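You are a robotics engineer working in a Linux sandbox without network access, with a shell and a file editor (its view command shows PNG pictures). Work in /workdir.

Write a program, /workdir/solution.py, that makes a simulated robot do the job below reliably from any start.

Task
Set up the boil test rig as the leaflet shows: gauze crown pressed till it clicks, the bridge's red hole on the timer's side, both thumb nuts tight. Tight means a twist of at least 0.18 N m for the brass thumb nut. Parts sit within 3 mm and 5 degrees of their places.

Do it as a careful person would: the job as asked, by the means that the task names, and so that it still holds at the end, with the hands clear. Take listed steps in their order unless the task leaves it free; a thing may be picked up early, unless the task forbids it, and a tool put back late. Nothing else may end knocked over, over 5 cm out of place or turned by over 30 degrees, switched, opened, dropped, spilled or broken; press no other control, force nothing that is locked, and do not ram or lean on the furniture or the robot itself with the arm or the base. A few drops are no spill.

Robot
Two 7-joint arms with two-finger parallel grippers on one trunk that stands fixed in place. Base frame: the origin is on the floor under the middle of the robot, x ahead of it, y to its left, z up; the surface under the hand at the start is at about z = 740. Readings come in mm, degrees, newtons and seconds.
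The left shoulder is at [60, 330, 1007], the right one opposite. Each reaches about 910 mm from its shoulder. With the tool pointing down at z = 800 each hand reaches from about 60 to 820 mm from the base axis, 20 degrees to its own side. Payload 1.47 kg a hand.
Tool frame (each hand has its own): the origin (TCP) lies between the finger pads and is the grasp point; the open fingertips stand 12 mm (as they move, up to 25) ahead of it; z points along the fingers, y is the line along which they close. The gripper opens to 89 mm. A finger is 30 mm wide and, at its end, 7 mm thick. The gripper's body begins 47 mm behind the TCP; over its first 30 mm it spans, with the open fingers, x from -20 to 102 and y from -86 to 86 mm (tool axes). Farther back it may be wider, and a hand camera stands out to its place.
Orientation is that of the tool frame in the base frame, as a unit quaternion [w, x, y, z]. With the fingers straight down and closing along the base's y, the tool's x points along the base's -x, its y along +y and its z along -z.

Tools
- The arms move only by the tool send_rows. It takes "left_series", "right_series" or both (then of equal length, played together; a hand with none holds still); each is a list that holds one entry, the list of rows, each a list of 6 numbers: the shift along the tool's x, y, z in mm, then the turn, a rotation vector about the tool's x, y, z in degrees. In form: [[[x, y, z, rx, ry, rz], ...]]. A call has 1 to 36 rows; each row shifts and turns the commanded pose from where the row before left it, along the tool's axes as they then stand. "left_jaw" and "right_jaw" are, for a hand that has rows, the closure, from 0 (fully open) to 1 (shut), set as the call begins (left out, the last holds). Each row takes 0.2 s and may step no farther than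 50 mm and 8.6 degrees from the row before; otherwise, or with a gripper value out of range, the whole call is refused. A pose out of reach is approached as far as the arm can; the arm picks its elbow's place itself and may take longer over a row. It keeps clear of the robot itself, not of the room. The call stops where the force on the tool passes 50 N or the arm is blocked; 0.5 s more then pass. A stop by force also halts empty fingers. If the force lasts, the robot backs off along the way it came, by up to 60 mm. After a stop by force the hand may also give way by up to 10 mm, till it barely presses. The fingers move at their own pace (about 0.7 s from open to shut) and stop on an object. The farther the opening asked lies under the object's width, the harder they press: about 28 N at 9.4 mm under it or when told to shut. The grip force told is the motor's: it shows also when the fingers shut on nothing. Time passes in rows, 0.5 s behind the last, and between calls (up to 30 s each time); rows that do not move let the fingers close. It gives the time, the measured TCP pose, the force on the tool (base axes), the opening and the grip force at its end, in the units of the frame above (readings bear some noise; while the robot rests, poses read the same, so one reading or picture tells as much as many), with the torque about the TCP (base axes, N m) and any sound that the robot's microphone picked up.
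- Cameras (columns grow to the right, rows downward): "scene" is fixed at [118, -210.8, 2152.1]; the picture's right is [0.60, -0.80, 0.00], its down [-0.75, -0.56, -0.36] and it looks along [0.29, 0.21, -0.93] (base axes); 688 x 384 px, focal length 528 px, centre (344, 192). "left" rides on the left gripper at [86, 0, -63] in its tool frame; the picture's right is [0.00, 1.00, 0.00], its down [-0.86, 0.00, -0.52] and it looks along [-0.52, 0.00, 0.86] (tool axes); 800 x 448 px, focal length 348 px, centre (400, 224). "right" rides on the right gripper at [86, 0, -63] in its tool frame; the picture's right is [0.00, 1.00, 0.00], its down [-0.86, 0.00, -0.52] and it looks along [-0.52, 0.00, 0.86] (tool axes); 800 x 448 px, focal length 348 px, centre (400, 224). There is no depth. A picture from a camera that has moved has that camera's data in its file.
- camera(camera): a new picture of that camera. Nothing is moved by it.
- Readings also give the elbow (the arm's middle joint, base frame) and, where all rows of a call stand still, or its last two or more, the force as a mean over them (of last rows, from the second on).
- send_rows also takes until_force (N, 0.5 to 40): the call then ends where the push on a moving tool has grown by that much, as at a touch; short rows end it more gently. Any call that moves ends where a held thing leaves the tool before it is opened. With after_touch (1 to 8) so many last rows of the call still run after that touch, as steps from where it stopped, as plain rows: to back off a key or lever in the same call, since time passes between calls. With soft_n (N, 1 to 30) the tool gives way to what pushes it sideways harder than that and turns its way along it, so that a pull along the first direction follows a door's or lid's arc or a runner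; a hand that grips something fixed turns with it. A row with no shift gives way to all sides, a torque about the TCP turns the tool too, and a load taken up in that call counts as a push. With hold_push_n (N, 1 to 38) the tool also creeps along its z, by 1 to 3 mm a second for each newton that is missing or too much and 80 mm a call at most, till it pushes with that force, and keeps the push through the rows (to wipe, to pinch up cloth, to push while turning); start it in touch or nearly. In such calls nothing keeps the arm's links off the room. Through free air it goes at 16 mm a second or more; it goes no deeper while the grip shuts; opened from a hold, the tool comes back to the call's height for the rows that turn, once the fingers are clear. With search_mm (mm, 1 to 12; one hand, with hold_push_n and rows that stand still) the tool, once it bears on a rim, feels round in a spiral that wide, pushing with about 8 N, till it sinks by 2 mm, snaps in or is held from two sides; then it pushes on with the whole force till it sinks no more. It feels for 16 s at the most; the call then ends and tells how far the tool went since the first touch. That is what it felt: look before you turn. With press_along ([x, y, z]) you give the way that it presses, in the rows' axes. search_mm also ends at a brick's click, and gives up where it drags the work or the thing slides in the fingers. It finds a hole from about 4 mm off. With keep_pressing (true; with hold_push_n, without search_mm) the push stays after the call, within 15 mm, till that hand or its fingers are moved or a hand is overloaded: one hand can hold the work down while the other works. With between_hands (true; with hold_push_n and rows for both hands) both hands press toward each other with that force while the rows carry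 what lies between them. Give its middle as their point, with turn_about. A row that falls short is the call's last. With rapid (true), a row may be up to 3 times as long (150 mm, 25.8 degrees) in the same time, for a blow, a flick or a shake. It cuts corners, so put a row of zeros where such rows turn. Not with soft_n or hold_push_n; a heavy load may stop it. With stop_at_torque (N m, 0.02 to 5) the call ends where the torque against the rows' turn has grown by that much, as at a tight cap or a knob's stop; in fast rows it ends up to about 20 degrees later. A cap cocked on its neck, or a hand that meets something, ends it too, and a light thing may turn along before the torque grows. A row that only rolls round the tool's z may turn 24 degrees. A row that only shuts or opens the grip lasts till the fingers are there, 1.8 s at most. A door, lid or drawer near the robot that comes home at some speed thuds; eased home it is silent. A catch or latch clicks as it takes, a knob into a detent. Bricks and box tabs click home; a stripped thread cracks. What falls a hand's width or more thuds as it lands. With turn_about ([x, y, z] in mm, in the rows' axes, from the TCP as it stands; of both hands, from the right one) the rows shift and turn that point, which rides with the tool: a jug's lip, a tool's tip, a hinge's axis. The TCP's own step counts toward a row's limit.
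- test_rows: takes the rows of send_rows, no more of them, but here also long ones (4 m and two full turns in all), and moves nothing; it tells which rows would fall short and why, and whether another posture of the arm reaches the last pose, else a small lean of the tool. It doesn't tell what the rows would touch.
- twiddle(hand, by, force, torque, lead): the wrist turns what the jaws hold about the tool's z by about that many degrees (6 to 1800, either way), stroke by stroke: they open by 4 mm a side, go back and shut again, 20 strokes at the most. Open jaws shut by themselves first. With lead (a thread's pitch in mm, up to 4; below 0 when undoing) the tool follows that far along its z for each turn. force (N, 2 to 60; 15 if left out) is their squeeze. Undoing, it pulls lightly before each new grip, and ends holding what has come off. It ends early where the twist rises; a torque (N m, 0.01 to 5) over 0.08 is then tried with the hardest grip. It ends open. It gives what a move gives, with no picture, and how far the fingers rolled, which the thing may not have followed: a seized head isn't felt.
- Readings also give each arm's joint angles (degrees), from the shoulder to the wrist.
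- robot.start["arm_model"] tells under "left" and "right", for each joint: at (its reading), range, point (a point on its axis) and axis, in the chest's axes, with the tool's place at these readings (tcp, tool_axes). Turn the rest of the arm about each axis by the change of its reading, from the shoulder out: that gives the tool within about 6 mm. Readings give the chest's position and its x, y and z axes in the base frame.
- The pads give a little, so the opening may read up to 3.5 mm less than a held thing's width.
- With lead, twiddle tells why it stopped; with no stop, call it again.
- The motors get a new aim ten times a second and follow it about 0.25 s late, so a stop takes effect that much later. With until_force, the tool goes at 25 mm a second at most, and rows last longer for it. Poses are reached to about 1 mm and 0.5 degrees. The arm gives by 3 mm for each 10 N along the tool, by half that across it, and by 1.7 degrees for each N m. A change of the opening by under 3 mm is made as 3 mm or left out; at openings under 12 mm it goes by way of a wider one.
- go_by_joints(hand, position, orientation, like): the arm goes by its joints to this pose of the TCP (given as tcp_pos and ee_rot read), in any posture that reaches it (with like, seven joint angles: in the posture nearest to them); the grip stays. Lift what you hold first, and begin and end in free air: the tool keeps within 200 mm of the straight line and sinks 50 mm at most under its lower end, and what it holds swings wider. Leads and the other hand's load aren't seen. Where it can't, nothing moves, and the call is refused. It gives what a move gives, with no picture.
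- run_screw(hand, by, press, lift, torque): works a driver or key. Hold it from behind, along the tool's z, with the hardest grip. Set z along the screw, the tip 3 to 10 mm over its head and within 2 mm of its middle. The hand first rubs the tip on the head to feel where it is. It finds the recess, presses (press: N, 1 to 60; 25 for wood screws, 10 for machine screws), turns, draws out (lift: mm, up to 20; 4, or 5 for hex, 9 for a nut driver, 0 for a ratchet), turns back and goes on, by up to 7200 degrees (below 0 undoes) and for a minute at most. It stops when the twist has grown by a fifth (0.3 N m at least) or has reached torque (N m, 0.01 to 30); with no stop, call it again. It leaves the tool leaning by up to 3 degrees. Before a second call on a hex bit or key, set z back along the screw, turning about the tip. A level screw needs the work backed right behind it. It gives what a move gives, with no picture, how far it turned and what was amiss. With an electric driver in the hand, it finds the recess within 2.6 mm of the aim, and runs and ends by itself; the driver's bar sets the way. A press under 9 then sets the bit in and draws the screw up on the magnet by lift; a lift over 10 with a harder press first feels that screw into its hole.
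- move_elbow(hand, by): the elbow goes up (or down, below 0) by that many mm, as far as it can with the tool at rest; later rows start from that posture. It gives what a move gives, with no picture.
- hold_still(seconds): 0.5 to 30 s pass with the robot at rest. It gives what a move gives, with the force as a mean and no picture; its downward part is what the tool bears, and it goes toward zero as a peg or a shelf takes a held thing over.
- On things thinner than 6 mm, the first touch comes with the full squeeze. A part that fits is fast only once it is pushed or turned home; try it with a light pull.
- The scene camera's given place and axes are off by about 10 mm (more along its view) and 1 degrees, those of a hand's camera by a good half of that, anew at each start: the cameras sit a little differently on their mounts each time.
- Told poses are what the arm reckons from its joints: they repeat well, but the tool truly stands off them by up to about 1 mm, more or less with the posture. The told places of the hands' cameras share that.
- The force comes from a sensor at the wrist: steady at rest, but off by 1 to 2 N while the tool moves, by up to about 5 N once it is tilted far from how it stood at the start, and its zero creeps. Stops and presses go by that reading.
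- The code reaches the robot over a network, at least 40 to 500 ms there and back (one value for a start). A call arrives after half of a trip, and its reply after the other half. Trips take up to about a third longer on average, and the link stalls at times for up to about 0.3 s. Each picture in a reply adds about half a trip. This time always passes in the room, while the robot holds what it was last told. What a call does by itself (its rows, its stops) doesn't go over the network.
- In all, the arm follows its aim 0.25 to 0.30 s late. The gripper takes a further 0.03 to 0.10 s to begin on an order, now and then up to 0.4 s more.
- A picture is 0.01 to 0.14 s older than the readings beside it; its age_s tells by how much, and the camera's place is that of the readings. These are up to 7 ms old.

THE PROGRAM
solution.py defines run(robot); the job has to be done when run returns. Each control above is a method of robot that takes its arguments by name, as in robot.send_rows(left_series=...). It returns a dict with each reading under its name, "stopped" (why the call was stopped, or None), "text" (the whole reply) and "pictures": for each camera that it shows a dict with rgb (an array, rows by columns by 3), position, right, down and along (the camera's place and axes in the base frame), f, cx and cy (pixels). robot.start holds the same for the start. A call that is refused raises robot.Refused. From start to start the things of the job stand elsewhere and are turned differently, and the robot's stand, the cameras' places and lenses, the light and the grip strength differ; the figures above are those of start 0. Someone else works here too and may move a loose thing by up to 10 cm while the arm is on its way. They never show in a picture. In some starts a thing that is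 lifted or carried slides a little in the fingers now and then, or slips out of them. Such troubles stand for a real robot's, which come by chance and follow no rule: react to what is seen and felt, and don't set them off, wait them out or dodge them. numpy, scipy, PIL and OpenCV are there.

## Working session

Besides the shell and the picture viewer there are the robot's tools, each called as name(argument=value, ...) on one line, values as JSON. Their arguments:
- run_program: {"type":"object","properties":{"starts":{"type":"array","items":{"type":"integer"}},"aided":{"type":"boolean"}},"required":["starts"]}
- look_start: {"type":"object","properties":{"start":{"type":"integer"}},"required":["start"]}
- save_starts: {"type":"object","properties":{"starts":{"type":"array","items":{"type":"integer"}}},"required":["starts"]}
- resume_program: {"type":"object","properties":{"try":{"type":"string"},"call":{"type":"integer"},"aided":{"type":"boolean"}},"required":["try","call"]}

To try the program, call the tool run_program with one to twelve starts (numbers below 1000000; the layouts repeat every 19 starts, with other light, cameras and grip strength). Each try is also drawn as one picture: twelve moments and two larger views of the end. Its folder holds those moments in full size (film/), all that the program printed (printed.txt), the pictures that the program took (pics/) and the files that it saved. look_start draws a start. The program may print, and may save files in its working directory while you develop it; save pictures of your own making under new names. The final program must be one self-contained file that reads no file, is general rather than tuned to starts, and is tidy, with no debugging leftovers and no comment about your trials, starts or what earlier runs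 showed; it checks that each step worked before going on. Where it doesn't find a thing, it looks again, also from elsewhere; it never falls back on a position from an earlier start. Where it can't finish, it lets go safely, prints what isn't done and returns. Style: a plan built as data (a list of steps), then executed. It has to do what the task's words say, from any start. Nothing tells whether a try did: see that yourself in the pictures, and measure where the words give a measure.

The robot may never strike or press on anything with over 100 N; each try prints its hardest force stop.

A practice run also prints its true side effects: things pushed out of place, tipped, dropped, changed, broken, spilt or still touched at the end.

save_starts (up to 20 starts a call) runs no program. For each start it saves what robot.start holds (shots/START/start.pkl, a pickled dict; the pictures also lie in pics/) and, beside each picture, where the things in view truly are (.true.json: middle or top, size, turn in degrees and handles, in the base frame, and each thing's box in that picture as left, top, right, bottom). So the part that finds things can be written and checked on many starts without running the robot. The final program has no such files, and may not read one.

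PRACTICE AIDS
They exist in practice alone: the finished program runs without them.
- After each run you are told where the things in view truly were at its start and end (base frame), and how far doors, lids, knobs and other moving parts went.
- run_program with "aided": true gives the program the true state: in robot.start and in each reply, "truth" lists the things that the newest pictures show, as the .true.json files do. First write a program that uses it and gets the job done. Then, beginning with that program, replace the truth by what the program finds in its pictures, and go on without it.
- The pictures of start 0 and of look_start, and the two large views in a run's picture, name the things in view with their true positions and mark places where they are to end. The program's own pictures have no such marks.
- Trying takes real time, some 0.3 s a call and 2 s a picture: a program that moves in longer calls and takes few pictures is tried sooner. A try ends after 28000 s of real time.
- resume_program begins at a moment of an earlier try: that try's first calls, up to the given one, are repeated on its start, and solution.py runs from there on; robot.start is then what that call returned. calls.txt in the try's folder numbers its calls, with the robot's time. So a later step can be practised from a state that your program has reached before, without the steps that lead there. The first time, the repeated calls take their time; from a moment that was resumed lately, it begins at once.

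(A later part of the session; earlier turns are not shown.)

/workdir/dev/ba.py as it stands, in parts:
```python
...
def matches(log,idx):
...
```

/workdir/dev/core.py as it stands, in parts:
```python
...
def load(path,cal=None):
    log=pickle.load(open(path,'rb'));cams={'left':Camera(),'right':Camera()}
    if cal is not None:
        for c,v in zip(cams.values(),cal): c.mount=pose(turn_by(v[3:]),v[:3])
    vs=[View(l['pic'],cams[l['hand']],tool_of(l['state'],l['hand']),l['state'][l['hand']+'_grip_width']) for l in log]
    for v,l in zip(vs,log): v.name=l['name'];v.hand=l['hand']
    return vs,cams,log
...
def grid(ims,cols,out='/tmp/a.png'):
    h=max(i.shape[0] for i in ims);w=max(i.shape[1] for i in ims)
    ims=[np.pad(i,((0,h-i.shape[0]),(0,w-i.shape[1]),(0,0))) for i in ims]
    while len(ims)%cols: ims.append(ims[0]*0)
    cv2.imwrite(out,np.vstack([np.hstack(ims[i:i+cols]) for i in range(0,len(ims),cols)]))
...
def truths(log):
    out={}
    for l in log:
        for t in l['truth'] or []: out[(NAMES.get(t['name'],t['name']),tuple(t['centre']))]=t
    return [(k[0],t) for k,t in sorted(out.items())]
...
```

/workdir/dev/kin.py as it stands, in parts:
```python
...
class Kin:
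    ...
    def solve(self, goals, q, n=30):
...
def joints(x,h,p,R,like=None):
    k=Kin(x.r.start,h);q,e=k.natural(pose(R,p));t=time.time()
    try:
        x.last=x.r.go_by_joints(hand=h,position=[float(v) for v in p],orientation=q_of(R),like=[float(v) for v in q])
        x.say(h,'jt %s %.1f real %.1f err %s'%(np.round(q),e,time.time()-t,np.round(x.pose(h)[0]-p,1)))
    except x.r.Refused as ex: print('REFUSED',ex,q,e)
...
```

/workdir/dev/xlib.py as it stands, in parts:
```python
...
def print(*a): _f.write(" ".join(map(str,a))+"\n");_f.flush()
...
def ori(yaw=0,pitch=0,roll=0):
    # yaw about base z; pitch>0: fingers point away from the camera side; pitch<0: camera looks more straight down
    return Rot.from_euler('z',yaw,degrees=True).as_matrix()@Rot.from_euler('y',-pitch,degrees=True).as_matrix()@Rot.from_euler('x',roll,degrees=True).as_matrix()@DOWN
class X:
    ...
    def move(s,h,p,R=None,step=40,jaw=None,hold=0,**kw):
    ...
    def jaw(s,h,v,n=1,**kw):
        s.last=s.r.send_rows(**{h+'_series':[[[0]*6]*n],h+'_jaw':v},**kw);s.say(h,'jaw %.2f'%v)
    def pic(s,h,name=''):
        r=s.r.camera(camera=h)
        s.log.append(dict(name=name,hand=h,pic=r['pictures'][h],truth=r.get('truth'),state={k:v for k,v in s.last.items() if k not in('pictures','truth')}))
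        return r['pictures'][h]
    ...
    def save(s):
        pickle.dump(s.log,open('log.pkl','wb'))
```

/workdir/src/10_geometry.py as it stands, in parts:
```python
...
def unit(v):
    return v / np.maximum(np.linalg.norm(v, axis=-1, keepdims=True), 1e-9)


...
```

View /tmp/a.png

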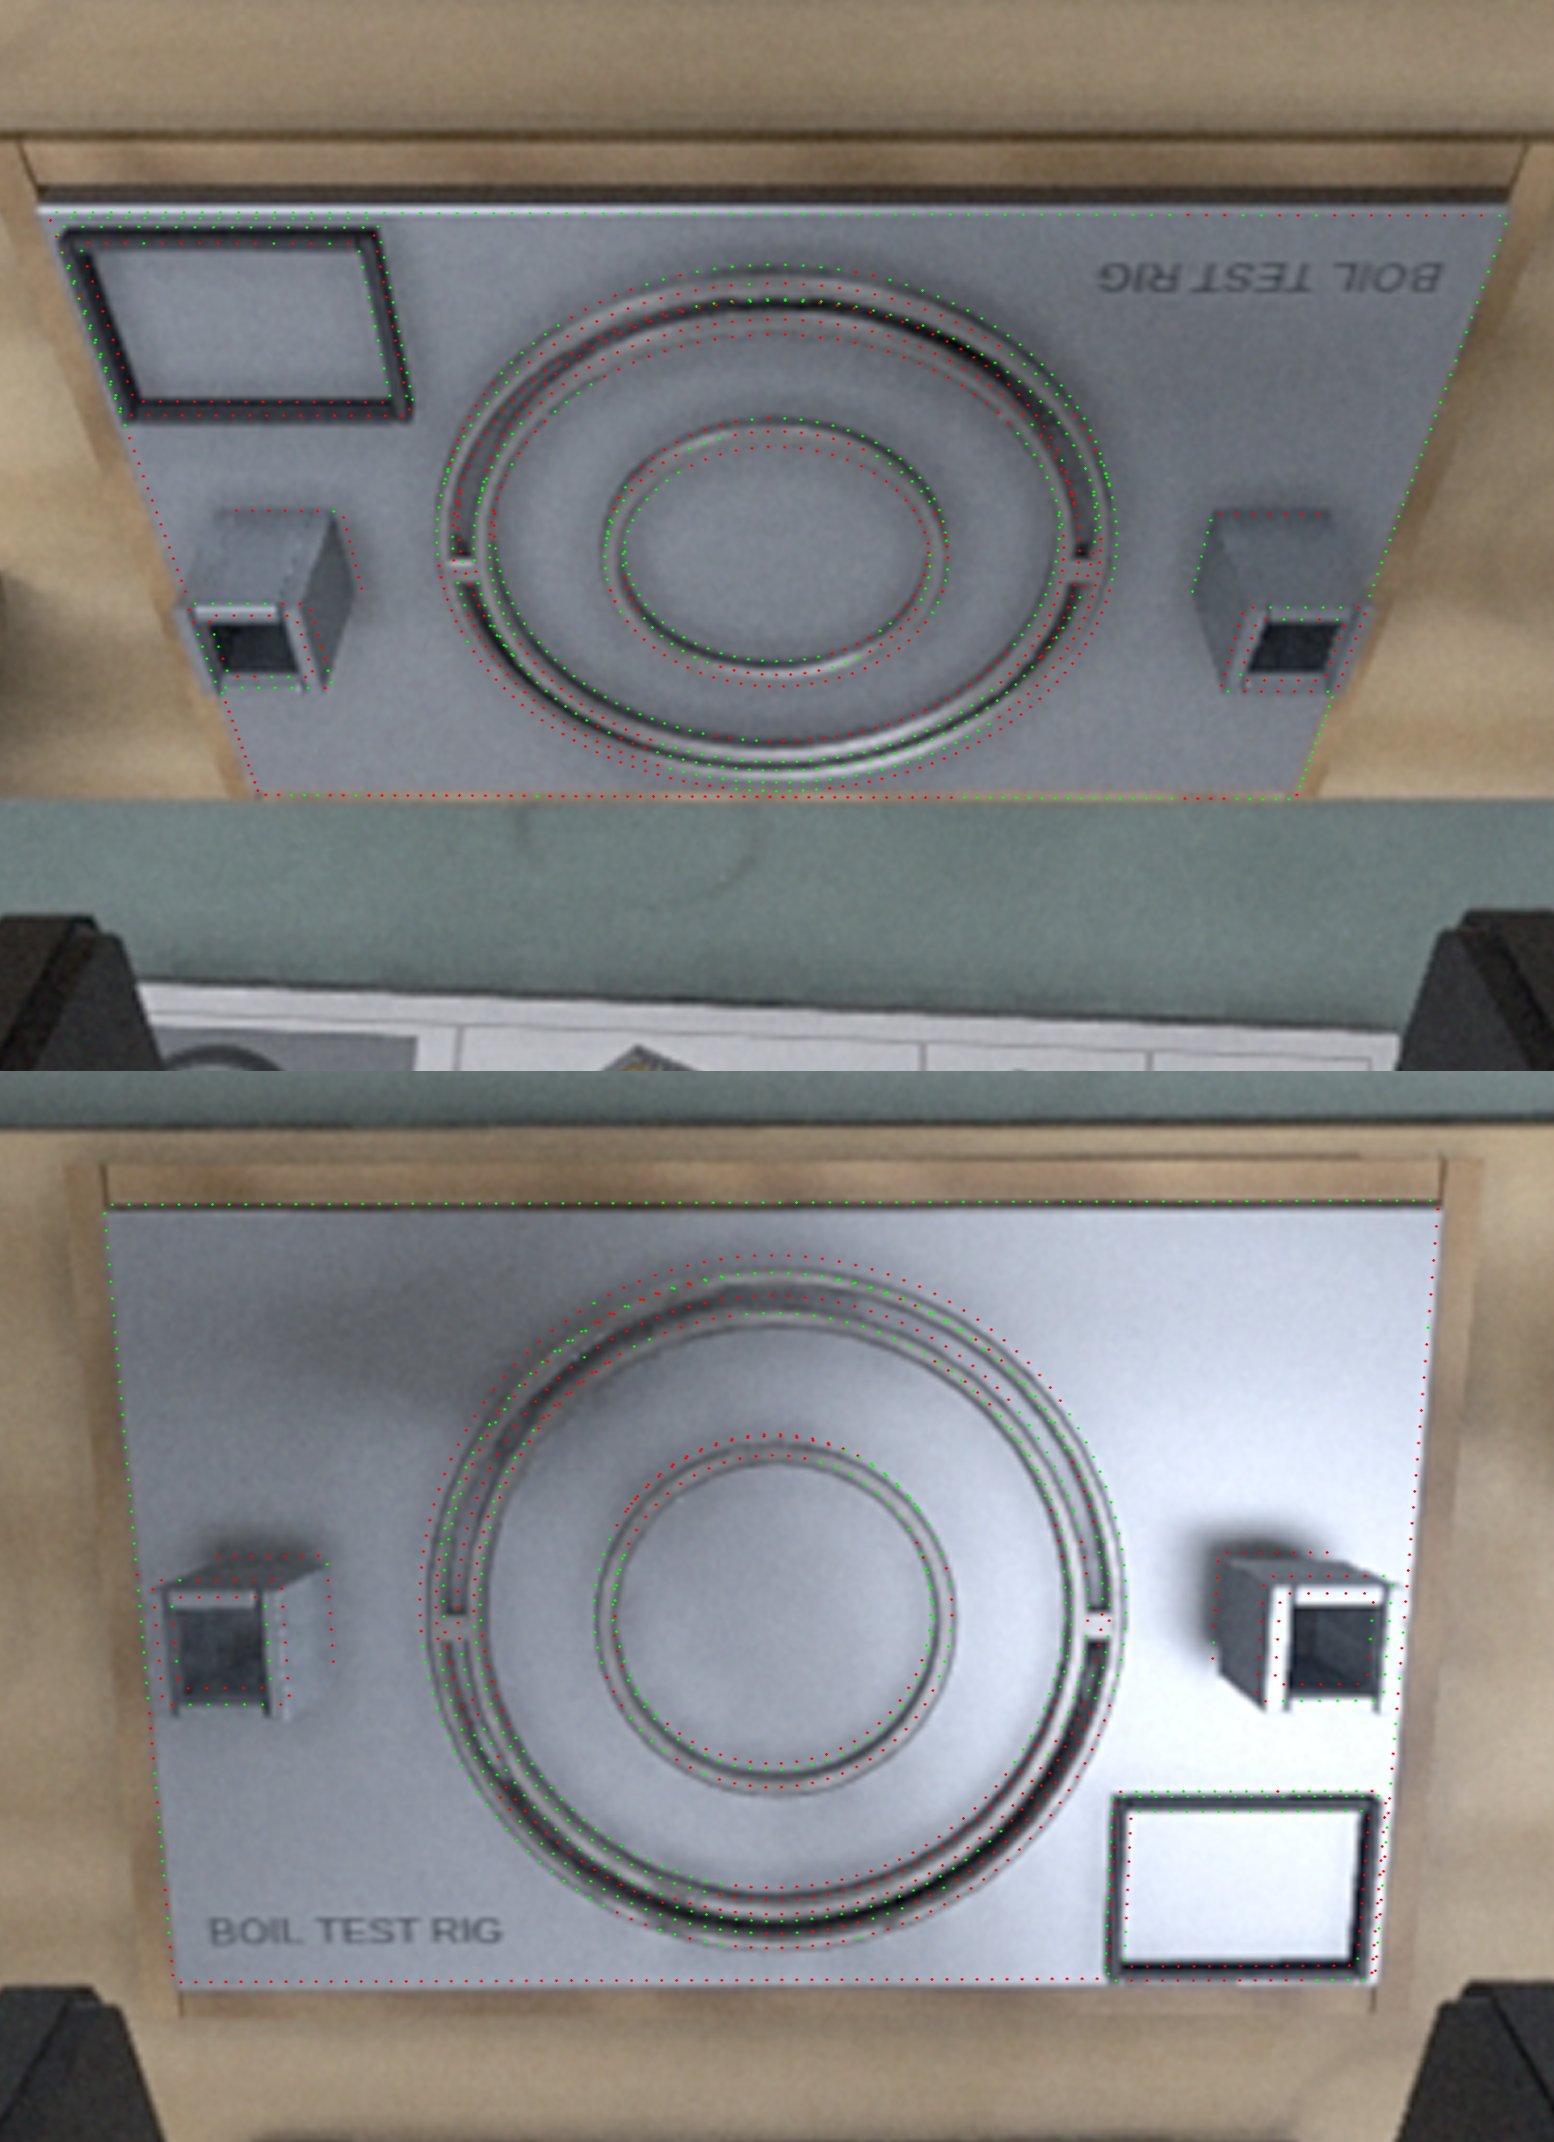

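```bash
cd /workdir && cat > /tmp/v.py <<'E'
exec(open('dev/core.py').read())
sys.path.insert(0,'dev');import ba,io,contextlib
out={}
for s in range(19):
    log=pickle.load(open(f'survey/{s}.pkl','rb'));idx=range(len(log))
    M=ba.matches(log,idx)
    with contextlib.redirect_stdout(io.StringIO()): x=ba.solve(log,idx,M)
    cal=x[:20].reshape(2,10)[:,:6];np.save(f'dev/cal_s{s}.npy',cal)
    vs,cams,log=load(f'survey/{s}.pkl',cal);tr=truths(log)
    posts=[t['centre'] for n,t in tr if n=='post'];C=np.array([posts[0][0]+85,max(p[1] for p in posts)+255,762])
    P=np.array([v.pose for v in vs]);I=M[:,0].astype(int);J=M[:,1].astype(int)
    ray=lambda I,uv:unit(np.einsum('nij,nj->ni',P[I,:3,:3],np.c_[(uv+.25-[400,224])/348.1,np.ones(len(uv))]))
    a,b=ray(I,M[:,2:4]),ray(J,M[:,4:6]);d=P[J,:3,3]-P[I,:3,3];n=np.cross(a,b);nn=(n*n).sum(1)
    t=(np.cross(d,b)*n).sum(1)/nn;gap=abs((d*n).sum(1))/nn**.5
    Q=(P[I,:3,3]+t[:,None]*a-C)[(gap<1.5)&(nn>.02)&(t>100)];out[s]=Q
    L=Q[(Q[:,0]>90)&(abs(Q[:,1])<220)&(Q[:,2]>-10)&(Q[:,0]<400)]
    best=None;rng=np.random.default_rng(0)
    for k in range(300):
        p=L[rng.choice(len(L),3,replace=False)];n=unit(np.cross(p[1]-p[0],p[2]-p[0]));m=abs((L-p[0])@n)<2
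        if best is None or m.sum()>best.sum():best=m
    L=L[best];c=np.linalg.lstsq(np.c_[np.ones(len(L)),L[:,1],L[:,2]+22],L[:,0],rcond=None)[0]
    print(s,C,len(L),'x0 %.0f yaw %.1f lean %.1f'%(c[0],np.degrees(np.arctan(c[1])),np.degrees(np.arctan(c[2]))),L.min(0).round(),L.max(0).round(),cal.ravel().round(1),flush=True)
pickle.dump(out,open('dev/clouds.pkl','wb'))
E
python3 /tmp/v.py
```

```text
0 [665.  50. 762.] 2171 x0 119 yaw 2.7 lean 30.2 [ 120. -216.  -10.] [225. 154. 169.] [ -1.7  -0.8  -4.8   0.4  -0.1  -0.    1.    2.1 -11.4  -0.1  -0.7   0.6]
1 [615. 100. 762.] 842 x0 186 yaw -2.8 lean 30.2 [ 190. -217.   -8.] [273. 174. 116.] [-1.9  1.8  6.6 -0.2 -0.2 -0.2 -3.1  0.1 -7.   0.7 -0.4 -0.1]
2 [665.   0. 762.] 1276 x0 180 yaw -2.8 lean 29.9 [ 182. -220.  -10.] [263. 158. 106.] [-1.3 -5.3 -1.2  0.1 -0.3  1.1  3.6  5.5  1.5 -0.   0.2 -0.2]
3 [665. -50. 762.] 2091 x0 166 yaw 4.3 lean 30.1 [ 162. -194.  -10.] [255. 199. 118.] [-2.5 -1.5 -7.3  0.7 -0.7 -0.2  4.4  0.4 10.5 -0.1 -0.   0.3]
4 [ 665. -100.  762.] 975 x0 148 yaw 12.5 lean 30.4 [ 141. -107.   -7.] [262. 220. 143.] [ 9.4  3.8 -7.1 -0.1 -0.3 -0.2 -0.8 -1.9 -2.3  0.7 -0.3  0.1]
5 [ 565. -100.  762.] 1512 x0 180 yaw -5.4 lean 28.2 [  92. -219.  -10.] [275. 196. 131.] [ 5.7  1.3  7.4  0.1 -0.6 -0.3 -0.9  6.6  2.1 -0.5 -0.5  0.2]
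6 [615.  50. 762.] 1138 x0 183 yaw 1.3 lean 30.1 [ 188. -212.   -8.] [262. 185. 119.] [ -2.2  -3.3 -11.9   0.6   0.2   0.2  -4.8  -5.2   3.7  -0.6   0.3   0.1]
7 [615. -50. 762.] 1375 x0 158 yaw -5.0 lean 29.9 [ 152. -130.  -10.] [253. 220. 145.] [ 1.4 -1.3 -4.1 -0.5 -0.1 -0.2 -2.4  8.1 -2.5  0.2  0.5  0.1]
8 [565.   0. 762.] 1175 x0 194 yaw 10.3 lean 30.1 [ 165. -217.  -10.] [281. 139. 108.] [-0.6  0.  12.7  0.1  0.6 -0.3  0.3  1.1 12.4  0.3  0.2  0. ]
9 [ 565. -100.  762.] 1455 x0 191 yaw 4.4 lean 29.8 [ 185. -216.   -9.] [278. 175. 115.] [ 2.7  0.1 -8.6  0.1 -0.1  0.5 -0.3 -2.   0.8 -0.3  0.1  0.2]
10 [715. -50. 762.] 1869 x0 181 yaw 1.6 lean 30.1 [ 186. -180.  -10.] [260. 219. 119.] [ -2.2  -2.7 -11.3   0.1   0.1   0.7  -0.7   0.2   7.8   0.1   0.   -0.4]
11 [665.  50. 762.] 2232 x0 200 yaw 12.1 lean 30.2 [ 141. -217.  -10.] [352. 159. 129.] [ -0.3  -2.4 -12.   -0.4   0.2  -0.1   1.5   2.1 -12.1  -0.    0.    0.3]
12 [ 665. -100.  762.] 1344 x0 133 yaw -0.9 lean 29.8 [ 138. -201.   -9.] [229. 198. 148.] [ 2.   5.2  0.5  0.1 -0.2  0.3 -0.9 -2.6  5.1  0.8 -0.3  0.4]
13 [615.  50. 762.] 1863 x0 181 yaw -0.4 lean 29.9 [ 187. -201.  -10.] [267. 195. 127.] [ 2.1  1.  -6.3  0.1  0.1 -0.1 -6.   1.9 -3.5  0.2  0.  -0.1]
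14 [565. -50. 762.] 1776 x0 191 yaw 2.3 lean 25.4 [  93. -213.   -9.] [266. 211. 192.] [ 2.8 -5.5  8.7  0.   0.2  0.2  2.9  2.   8.3 -0.3 -0.5 -0. ]
15 [ 565. -100.  762.] 939 x0 191 yaw 2.2 lean 29.9 [ 195. -167.   -8.] [265. 215. 115.] [ 4.1 -1.5 -2.2 -0.4 -0.3  0.1  0.3 -1.3 -2.8 -0.1 -0.1  0.1]
16 [565. -50. 762.] 1910 x0 114 yaw 0.7 lean 30.2 [ 121. -118.  -10.] [211. 220. 144.] [-0.9  0.9  4.3  0.2  0.1  0.2  4.4  3.  -7.5  0.4 -0.1  0.2]
17 [615.   0. 762.] 2097 x0 136 yaw 2.4 lean 30.0 [ 138. -213.   -9.] [235. 178. 144.] [-3.3 -2.8 -0.5  0.3  0.5 -0.4 -0.3 -6.   6.4 -0.4 -0.   0. ]
18 [615.  50. 762.] 2134 x0 148 yaw -3.8 lean 30.3 [ 147. -207.  -10.] [249. 190. 142.] [  0.2  -1.3 -10.   -0.1  -0.2  -0.2   2.7  -3.4  -3.3   0.2   0.1   0.2]
```

```bash
cd /workdir
cat > dev/t.py <<'E'
def run(robot):
    x=X(robot);t0=time.time()
    L,Rr='left','right';K={h:Kin(robot.start,h) for h in(L,Rr)}
    for h,s in((L,1),(Rr,-1)): joints(x,h,[400,s*230,1080],ori(s*20,-8))
    for h in (L,Rr): x.pic(h,'first')
    posts=[t['centre'] for l in x.log for t in l['truth'] if t['name']=='square post']
    C=np.array([posts[0][0]+85,max(p[1] for p in posts)+255,762.])
    for h,s in((Rr,-1),(L,1)):
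        if h==Rr: joints(x,L,[330,450,1050],ori(60))
        joints(x,h,C+[0,0,180],ori(0))
        for yaw in (0,85,170,255): x.move(h,C+[0,0,180],ori(s*yaw));x.pic(h,'high')
        for yaw in (255,170,85,0): x.move(h,C+[0,0,75],ori(s*yaw));x.pic(h,'low')
        x.jaw(h,.5);x.pic(h,'half');x.jaw(h,1);x.pic(h,'shut')
        for k in range(2):
            x.move(h,C+[0,0,32],ori(0))
            x.move(h,C+[0,0,18],ori(0),step=(1,3)[k],until_force=3);x.pic(h,'touch')
        x.move(h,C+[0,0,75],ori(0),jaw=0)
        for y in (95,-95):
            for yaw in (0,90): x.move(h,C+[0,y,75],ori(-np.sign(y)*yaw if np.sign(y)!=s else 0));x.pic(h,'socket')
        x.move(h,C+[0,0,230],ori(0))
        if h==Rr:
            for yaw in (0,90,180): x.move(h,C+[-30,-290,200],ori(s*yaw,-10));x.pic(h,'rack')
            joints(x,h,[330,s*450,1050],ori(s*60))
    x.save();print('real',time.time()-t0)
E
cat dev/xlib.py dev/kin.py dev/t.py > solution.py
```

```text
(no output)
```

run_program(starts=[9,13,8], aided=true)

```text
start 9: the program ran to its end; ended at 102 s after 86 calls; force stops 0; side effects: none; picture: runs/009_start9/film.png
truly, at the start (base frame, mm): cream heat pad middle [363.0, 89.0, 758.0], turned -137.0 degrees; blue burner cup middle [383.0, 173.0, 760.0], turned -90.0 degrees; black felt wick middle [358.0, 300.0, 757.0], turned -72.0 degrees; tall mesh pot stand middle [500.0, 219.0, 784.0], turned -40.0 degrees; tapered test pot middle [370.0, -501.0, 776.0], turned -97.0 degrees; vented test pot lid middle [399.0, -395.0, 764.0], turned -94.0 degrees; half windscreen middle [605.0, 150.0, 794.0], turned -90.0 degrees; half windscreen middle [605.0, -320.0, 794.0], turned -90.0 degrees; square post middle [480.0, -355.0, 831.0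], turned -90.0 degrees; square post middle [480.0, -425.0, 831.0], turned -90.0 degrees; thermometer bridge middle [435.0, -100.0, 757.0], turned -90.0 degrees; blue dial thermometer middle [553.0, -415.0, 769.0], turned -92.0 degrees; red dial thermometer middle [622.0, -440.0, 810.0], turned -90.0 degrees; yellow timer middle [477.0, -296.0, 761.0], turned 49.0 degrees; gauze crown middle [474.0, 104.0, 760.0], turned 134.0 degrees; brass thumb nut middle [369.0, -3.0, 759.0], turned -15.0 degrees
truly, at the end (base frame, mm): cream heat pad middle [363.0, 89.0, 758.0], turned -137.0 degrees; blue burner cup middle [383.0, 173.0, 760.0], turned -90.0 degrees; black felt wick middle [358.0, 300.0, 757.0], turned -72.0 degrees; tall mesh pot stand middle [500.0, 219.0, 784.0], turned -40.0 degrees; tapered test pot middle [370.0, -501.0, 776.0], turned -97.0 degrees; vented test pot lid middle [399.0, -395.0, 764.0], turned -94.0 degrees; half windscreen middle [605.0, 150.0, 794.0], turned -90.0 degrees; half windscreen middle [605.0, -320.0, 794.0], turned -90.0 degrees; square post middle [480.0, -355.0, 831.0], turned -90.0 degrees; square post middle [480.0, -425.0, 831.0], turned -90.0 degrees; thermometer bridge middle [435.0, -100.0, 757.0], turned -90.0 degrees; blue dial thermometer middle [553.0, -415.0, 769.0], turned -92.0 degrees; red dial thermometer middle [622.0, -440.0, 810.0], turned -90.0 degrees; yellow timer middle [477.0, -296.0, 761.0], turned 49.0 degrees; gauze crown middle [474.0, 104.0, 760.0], turned 134.0 degrees; brass thumb nut middle [369.0, -3.0, 759.0], turned -15.0 degrees

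start 13: the program ran to its end; ended at 118 s after 86 calls; force stops 0; side effects: none; picture: runs/009_start13/film.png
truly, at the start (base frame, mm): cream heat pad middle [433.0, 235.0, 758.0], turned -90.0 degrees; blue burner cup middle [394.0, 314.0, 760.0], turned 20.0 degrees; black felt wick middle [376.0, 400.0, 759.0], turned 108.0 degrees; tall mesh pot stand middle [574.0, 272.0, 784.0], turned -133.0 degrees; tapered test pot middle [389.0, -89.0, 781.0], turned 134.0 degrees; vented test pot lid middle [462.0, -259.0, 764.0], turned 86.0 degrees; half windscreen middle [687.0, 255.0, 794.0], turned -98.0 degrees; half windscreen middle [712.0, -139.0, 791.0], turned 148.0 degrees; square post middle [530.0, -205.0, 831.0], turned -90.0 degrees; square post middle [530.0, -275.0, 831.0], turned -90.0 degrees; thermometer bridge middle [485.0, 50.0, 757.0], turned -90.0 degrees; blue dial thermometer middle [606.0, -290.0, 799.0], turned -90.0 degrees; red dial thermometer middle [582.0, -207.0, 762.0], turned 12.0 degrees; yellow timer middle [481.0, -336.0, 759.0], turned -143.0 degrees; gauze crown middle [564.0, 436.0, 758.0], turned -103.0 degrees; brass thumb nut middle [436.0, 163.0, 759.0], turned -41.0 degrees
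truly, at the end (base frame, mm): cream heat pad middle [433.0, 235.0, 758.0], turned -90.0 degrees; blue burner cup middle [394.0, 314.0, 760.0], turned 20.0 degrees; black felt wick middle [376.0, 400.0, 759.0], turned 108.0 degrees; tall mesh pot stand middle [574.0, 272.0, 784.0], turned -133.0 degrees; tapered test pot middle [389.0, -89.0, 781.0], turned 134.0 degrees; vented test pot lid middle [462.0, -259.0, 764.0], turned 86.0 degrees; half windscreen middle [712.0, -139.0, 791.0], turned 148.0 degrees; square post middle [530.0, -205.0, 831.0], turned -90.0 degrees; square post middle [530.0, -275.0, 831.0], turned -90.0 degrees; thermometer bridge middle [485.0, 50.0, 757.0], turned -90.0 degrees; blue dial thermometer middle [606.0, -290.0, 799.0], turned -90.0 degrees; red dial thermometer middle [582.0, -207.0, 762.0], turned 12.0 degrees; yellow timer middle [481.0, -337.0, 759.0], turned -143.0 degrees; gauze crown middle [564.0, 436.0, 758.0], turned -103.0 degrees; brass thumb nut middle [436.0, 163.0, 759.0], turned -41.0 degrees; brass thumb nut middle [393.0, 35.0, 759.0], turned 103.0 degrees

start 8: the program ran to its end; ended at 115 s after 86 calls; force stops 0; side effects: none; picture: runs/009_start8/film.png
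truly, at the start (base frame, mm): cream heat pad middle [362.0, 142.0, 758.0], turned 99.0 degrees; blue burner cup middle [383.0, 273.0, 760.0], turned -90.0 degrees; black felt wick middle [326.0, 374.0, 759.0], turned 12.0 degrees; tall mesh pot stand middle [480.0, 300.0, 784.0], turned -90.0 degrees; tapered test pot middle [330.0, -137.0, 782.0], turned -120.0 degrees; vented test pot lid middle [403.0, -357.0, 764.0], turned -162.0 degrees; half windscreen middle [583.0, 303.0, 794.0], turned -71.0 degrees; half windscreen middle [587.0, -171.0, 794.0], turned -173.0 degrees; square post middle [480.0, -255.0, 831.0], turned -90.0 degrees; square post middle [480.0, -325.0, 831.0], turned -90.0 degrees; thermometer bridge middle [435.0, 0.0, 757.0], turned -90.0 degrees; blue dial thermometer middle [556.0, -340.0, 799.0], turned -90.0 degrees; red dial thermometer middle [415.0, -282.0, 762.0], turned 83.0 degrees; yellow timer middle [450.0, -146.0, 761.0], turned 83.0 degrees; gauze crown middle [361.0, 61.0, 760.0], turned -120.0 degrees; brass thumb nut middle [538.0, 175.0, 759.0], turned 123.0 degrees
truly, at the end (base frame, mm): cream heat pad middle [362.0, 142.0, 758.0], turned 99.0 degrees; blue burner cup middle [383.0, 273.0, 760.0], turned -90.0 degrees; black felt wick middle [326.0, 374.0, 759.0], turned 12.0 degrees; tall mesh pot stand middle [480.0, 300.0, 784.0], turned -90.0 degrees; tapered test pot middle [330.0, -137.0, 782.0], turned -120.0 degrees; vented test pot lid middle [403.0, -357.0, 764.0], turned -162.0 degrees; half windscreen middle [587.0, -171.0, 794.0], turned -173.0 degrees; square post middle [480.0, -255.0, 831.0], turned -90.0 degrees; square post middle [480.0, -325.0, 831.0], turned -90.0 degrees; thermometer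 bridge middle [435.0, 0.0, 757.0], turned -90.0 degrees; blue dial thermometer middle [556.0, -340.0, 799.0], turned -90.0 degrees; red dial thermometer middle [416.0, -282.0, 762.0], turned 83.0 degrees; yellow timer middle [450.0, -146.0, 761.0], turned 83.0 degrees; gauze crown middle [361.0, 61.0, 760.0], turned -120.0 degrees; brass thumb nut middle [538.0, 175.0, 759.0], turned 123.0 degrees; brass thumb nut middle [534.0, -243.0, 759.0], turned -98.0 degrees
```

```bash
cd /workdir && grep -E "mv \[ ?[0-9. -]+ 78[0-9]\. *\]" runs/009_*/log.txt | cut -c1-420; cat > /tmp/v.py <<'E'
exec(open('dev/core.py').read())
vs,cams,log=load('runs/009_start13/log.pkl')
print([(i,v.name) for i,v in enumerate(vs)])
grid([vs[i].rgb[:,:,::-1].copy() for i in (9,8,10,11,12,14,18,19)],2)
E
python3 /tmp/v.py
```

```text
runs/009_start13/log.txt:mv [615.  50. 780.] err [ 0.6 -0.3  5.9] [-0.5  0.   0. ] 38.0 right [615.6, 49.7, 785.9] [0.0, 0.0, 1.0, -0.004] F [0.1, 0.1, 0.4] T [-0.04, 0.05, 0.02] w 0.0 23.2 J [30.6, 52.7, 6.1, 68.5, -6.0, 59.2, -142.6] stopped in row 11 (right hand): the force on the tool changed by as much as was asked; the commanded pose now lies on the row's line, as far along as the tool got ["stopped in row 11 (
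runs/009_start13/log.txt:mv [615.  50. 780.] err [-0.2  0.   6. ] [0.3 0.1 0. ] 41.0 right [614.8, 50.0, 786.0] [-0.001, 0.0, 1.0, 0.003] F [-0.2, 0.2, 0.7] T [-0.05, -0.01, 0.02] w 0.0 22.5 J [30.1, 52.3, 6.6, 69.3, -5.7, 58.6, -142.9] stopped in row 5 (right hand): the force on the tool changed by as much as was asked; the commanded pose now lies on the row's line, as far along as the tool got ["stopped in row 5 (r
runs/009_start13/log.txt:mv [615.  50. 780.] err [ 0.1 -0.2  6.7] [ 0.1 -0.1  0.2] 101.7 left [615.1, 49.8, 786.7] [0.001, -0.002, 1.0, 0.001] F [0.0, 0.2, 0.2] T [-0.03, 0.04, 0.0] w 0.0 22.5 J [19.6, 41.6, 9.1, 88.4, -8.0, 50.5, -148.3] stopped in row 10 (left hand): the force on the tool changed by as much as was asked; the commanded pose now lies on the row's line, as far along as the tool got ["stopped in row 10
runs/009_start13/log.txt:mv [615.  50. 780.] err [-0.5  0.1  6.5] [-0.3  0.2  0.2] 104.6 left [614.5, 50.1, 786.5] [-0.002, -0.002, 1.0, -0.003] F [-0.1, 0.1, 0.4] T [-0.04, -0.05, -0.01] w 0.0 22.9 J [19.1, 41.7, 9.5, 88.4, -7.7, 50.6, -148.6] stopped in row 4 (left hand): the force on the tool changed by as much as was asked; the commanded pose now lies on the row's line, as far along as the tool got ["stopped in r
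runs/009_start8/log.txt:mv [565.   0. 780.] err [-0.7  0.   6.7] [0.2 0.1 0.3] 36.1 right [564.3, 0.0, 786.7] [-0.001, -0.003, 1.0, 0.002] F [-0.2, -0.2, 0.5] T [-0.02, 0.0, 0.0] w 0.0 13.3 J [23.4, 38.5, 11.8, 94.3, -9.5, 48.2, -141.3] stopped in row 11 (right hand): the force on the tool changed by as much as was asked; the commanded pose now lies on the row's line, as far along as the tool got ["stopped in row 11 
runs/009_start8/log.txt:mv [565.   0. 780.] err [0.6 0.8 6.8] [ 0.   0.  -0.2] 39.0 right [565.6, 0.8, 786.8] [0.0, 0.002, 1.0, 0.0] F [-0.3, 0.0, 0.1] T [0.0, -0.04, 0.0] w 0.0 13.0 J [23.5, 38.7, 11.7, 93.8, -9.8, 48.5, -140.6] stopped in row 5 (right hand): the force on the tool changed by as much as was asked; the commanded pose now lies on the row's line, as far along as the tool got ["stopped in row 5 (right ha
runs/009_start8/log.txt:mv [565.   0. 780.] err [-0.3 -0.9  6. ] [ 0.1  0.1 -0.2] 96.7 left [564.7, -0.9, 786.0] [-0.001, 0.002, 1.0, 0.001] F [0.2, -0.2, 0.5] T [0.03, 0.01, 0.01] w 0.0 13.2 J [23.5, 38.7, 11.8, 93.9, -9.9, 48.6, -140.9] stopped in row 10 (left hand): the force on the tool changed by as much as was asked; the commanded pose now lies on the row's line, as far along as the tool got ["stopped in row 10
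runs/009_start8/log.txt:mv [565.   0. 780.] err [ 0.2 -0.5  6. ] [0.1 0.1 0.3] 99.5 left [565.2, -0.5, 786.0] [-0.001, -0.003, 1.0, 0.001] F [0.0, -0.1, 0.6] T [0.03, 0.02, 0.01] w 0.0 12.4 J [23.4, 38.8, 11.8, 93.8, -9.9, 48.6, -140.4] stopped in row 5 (left hand): the force on the tool changed by as much as was asked; the commanded pose now lies on the row's line, as far along as the tool got ["stopped in row 5 (le
runs/009_start9/log.txt:mv [ 565. -100.  780.] err [-0.2  0.5  6.1] [ 0.3  0.  -0.1] 33.7 right [564.8, -99.5, 786.1] [0.0, 0.001, 1.0, 0.003] F [0.1, -0.1, 0.3] T [-0.04, 0.01, 0.01] w 0.0 21.6 J [11.7, 30.7, 13.9, 107.9, -9.9, 42.4, -148.9] stopped in row 11 (right hand): the force on the tool changed by as much as was asked; the commanded pose now lies on the row's line, as far along as the tool got ["stopped in r
runs/009_start9/log.txt:mv [ 565. -100.  780.] err [ 0.5 -0.2  6.1] [-0.1  0.   0. ] 36.2 right [565.5, -100.2, 786.1] [0.0, 0.0, 1.0, -0.001] F [-0.1, -0.2, 0.6] T [0.02, 0.02, 0.01] w 0.0 22.0 J [11.9, 30.8, 13.8, 107.6, -10.5, 42.9, -148.4] stopped in row 5 (right hand): the force on the tool changed by as much as was asked; the commanded pose now lies on the row's line, as far along as the tool got ["stopped in r
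runs/009_start9/log.txt:mv [ 565. -100.  780.] err [-0.2  0.6  6.3] [0.  0.1 0.1] 90.7 left [564.8, -99.4, 786.3] [-0.001, -0.001, 1.0, 0.0] F [0.2, -0.5, 0.6] T [0.07, 0.02, 0.01] w 0.0 22.2 J [37.9, 50.0, 3.7, 73.3, -3.3, 56.9, -137.8] stopped in row 12 (left hand): the force on the tool changed by as much as was asked; the commanded pose now lies on the row's line, as far along as the tool got ["stopped in row 12 
runs/009_start9/log.txt:mv [ 565. -100.  780.] err [-0.2 -0.2  6.2] [0.  0.  0.1] 93.2 left [564.8, -100.2, 786.2] [0.0, -0.001, 1.0, 0.0] F [-0.3, -0.3, 0.8] T [0.05, -0.03, 0.0] w 0.0 22.0 J [37.8, 50.1, 3.9, 73.0, -3.5, 57.0, -137.6] stopped in row 5 (left hand): the force on the tool changed by as much as was asked; the commanded pose now lies on the row's line, as far along as the tool got ["stopped in row 5 (le
[(0, 'first'), (1, 'first'), (2, 'high'), (3, 'high'), (4, 'high'), (5, 'high'), (6, 'low'), (7, 'low'), (8, 'low'), (9, 'low'), (10, 'half'), (11, 'shut'), (12, 'touch'), (13, 'touch'), (14, 'socket'), (15, 'socket'), (16, 'socket'), (17, 'socket'), (18, 'rack'), (19, 'rack'), (20, 'rack'), (21, 'high'), (22, 'high'), (23, 'high'), (24, 'high'), (25, 'low'), (26, 'low'), (27, 'low'), (28, 'low'), (29, 'half'), (30, 'shut'), (31, 'touch'), (32, 'touch'), (33, 'socket'), (34, 'socket'), (35, 'socket'), (36, 'socket')]
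```

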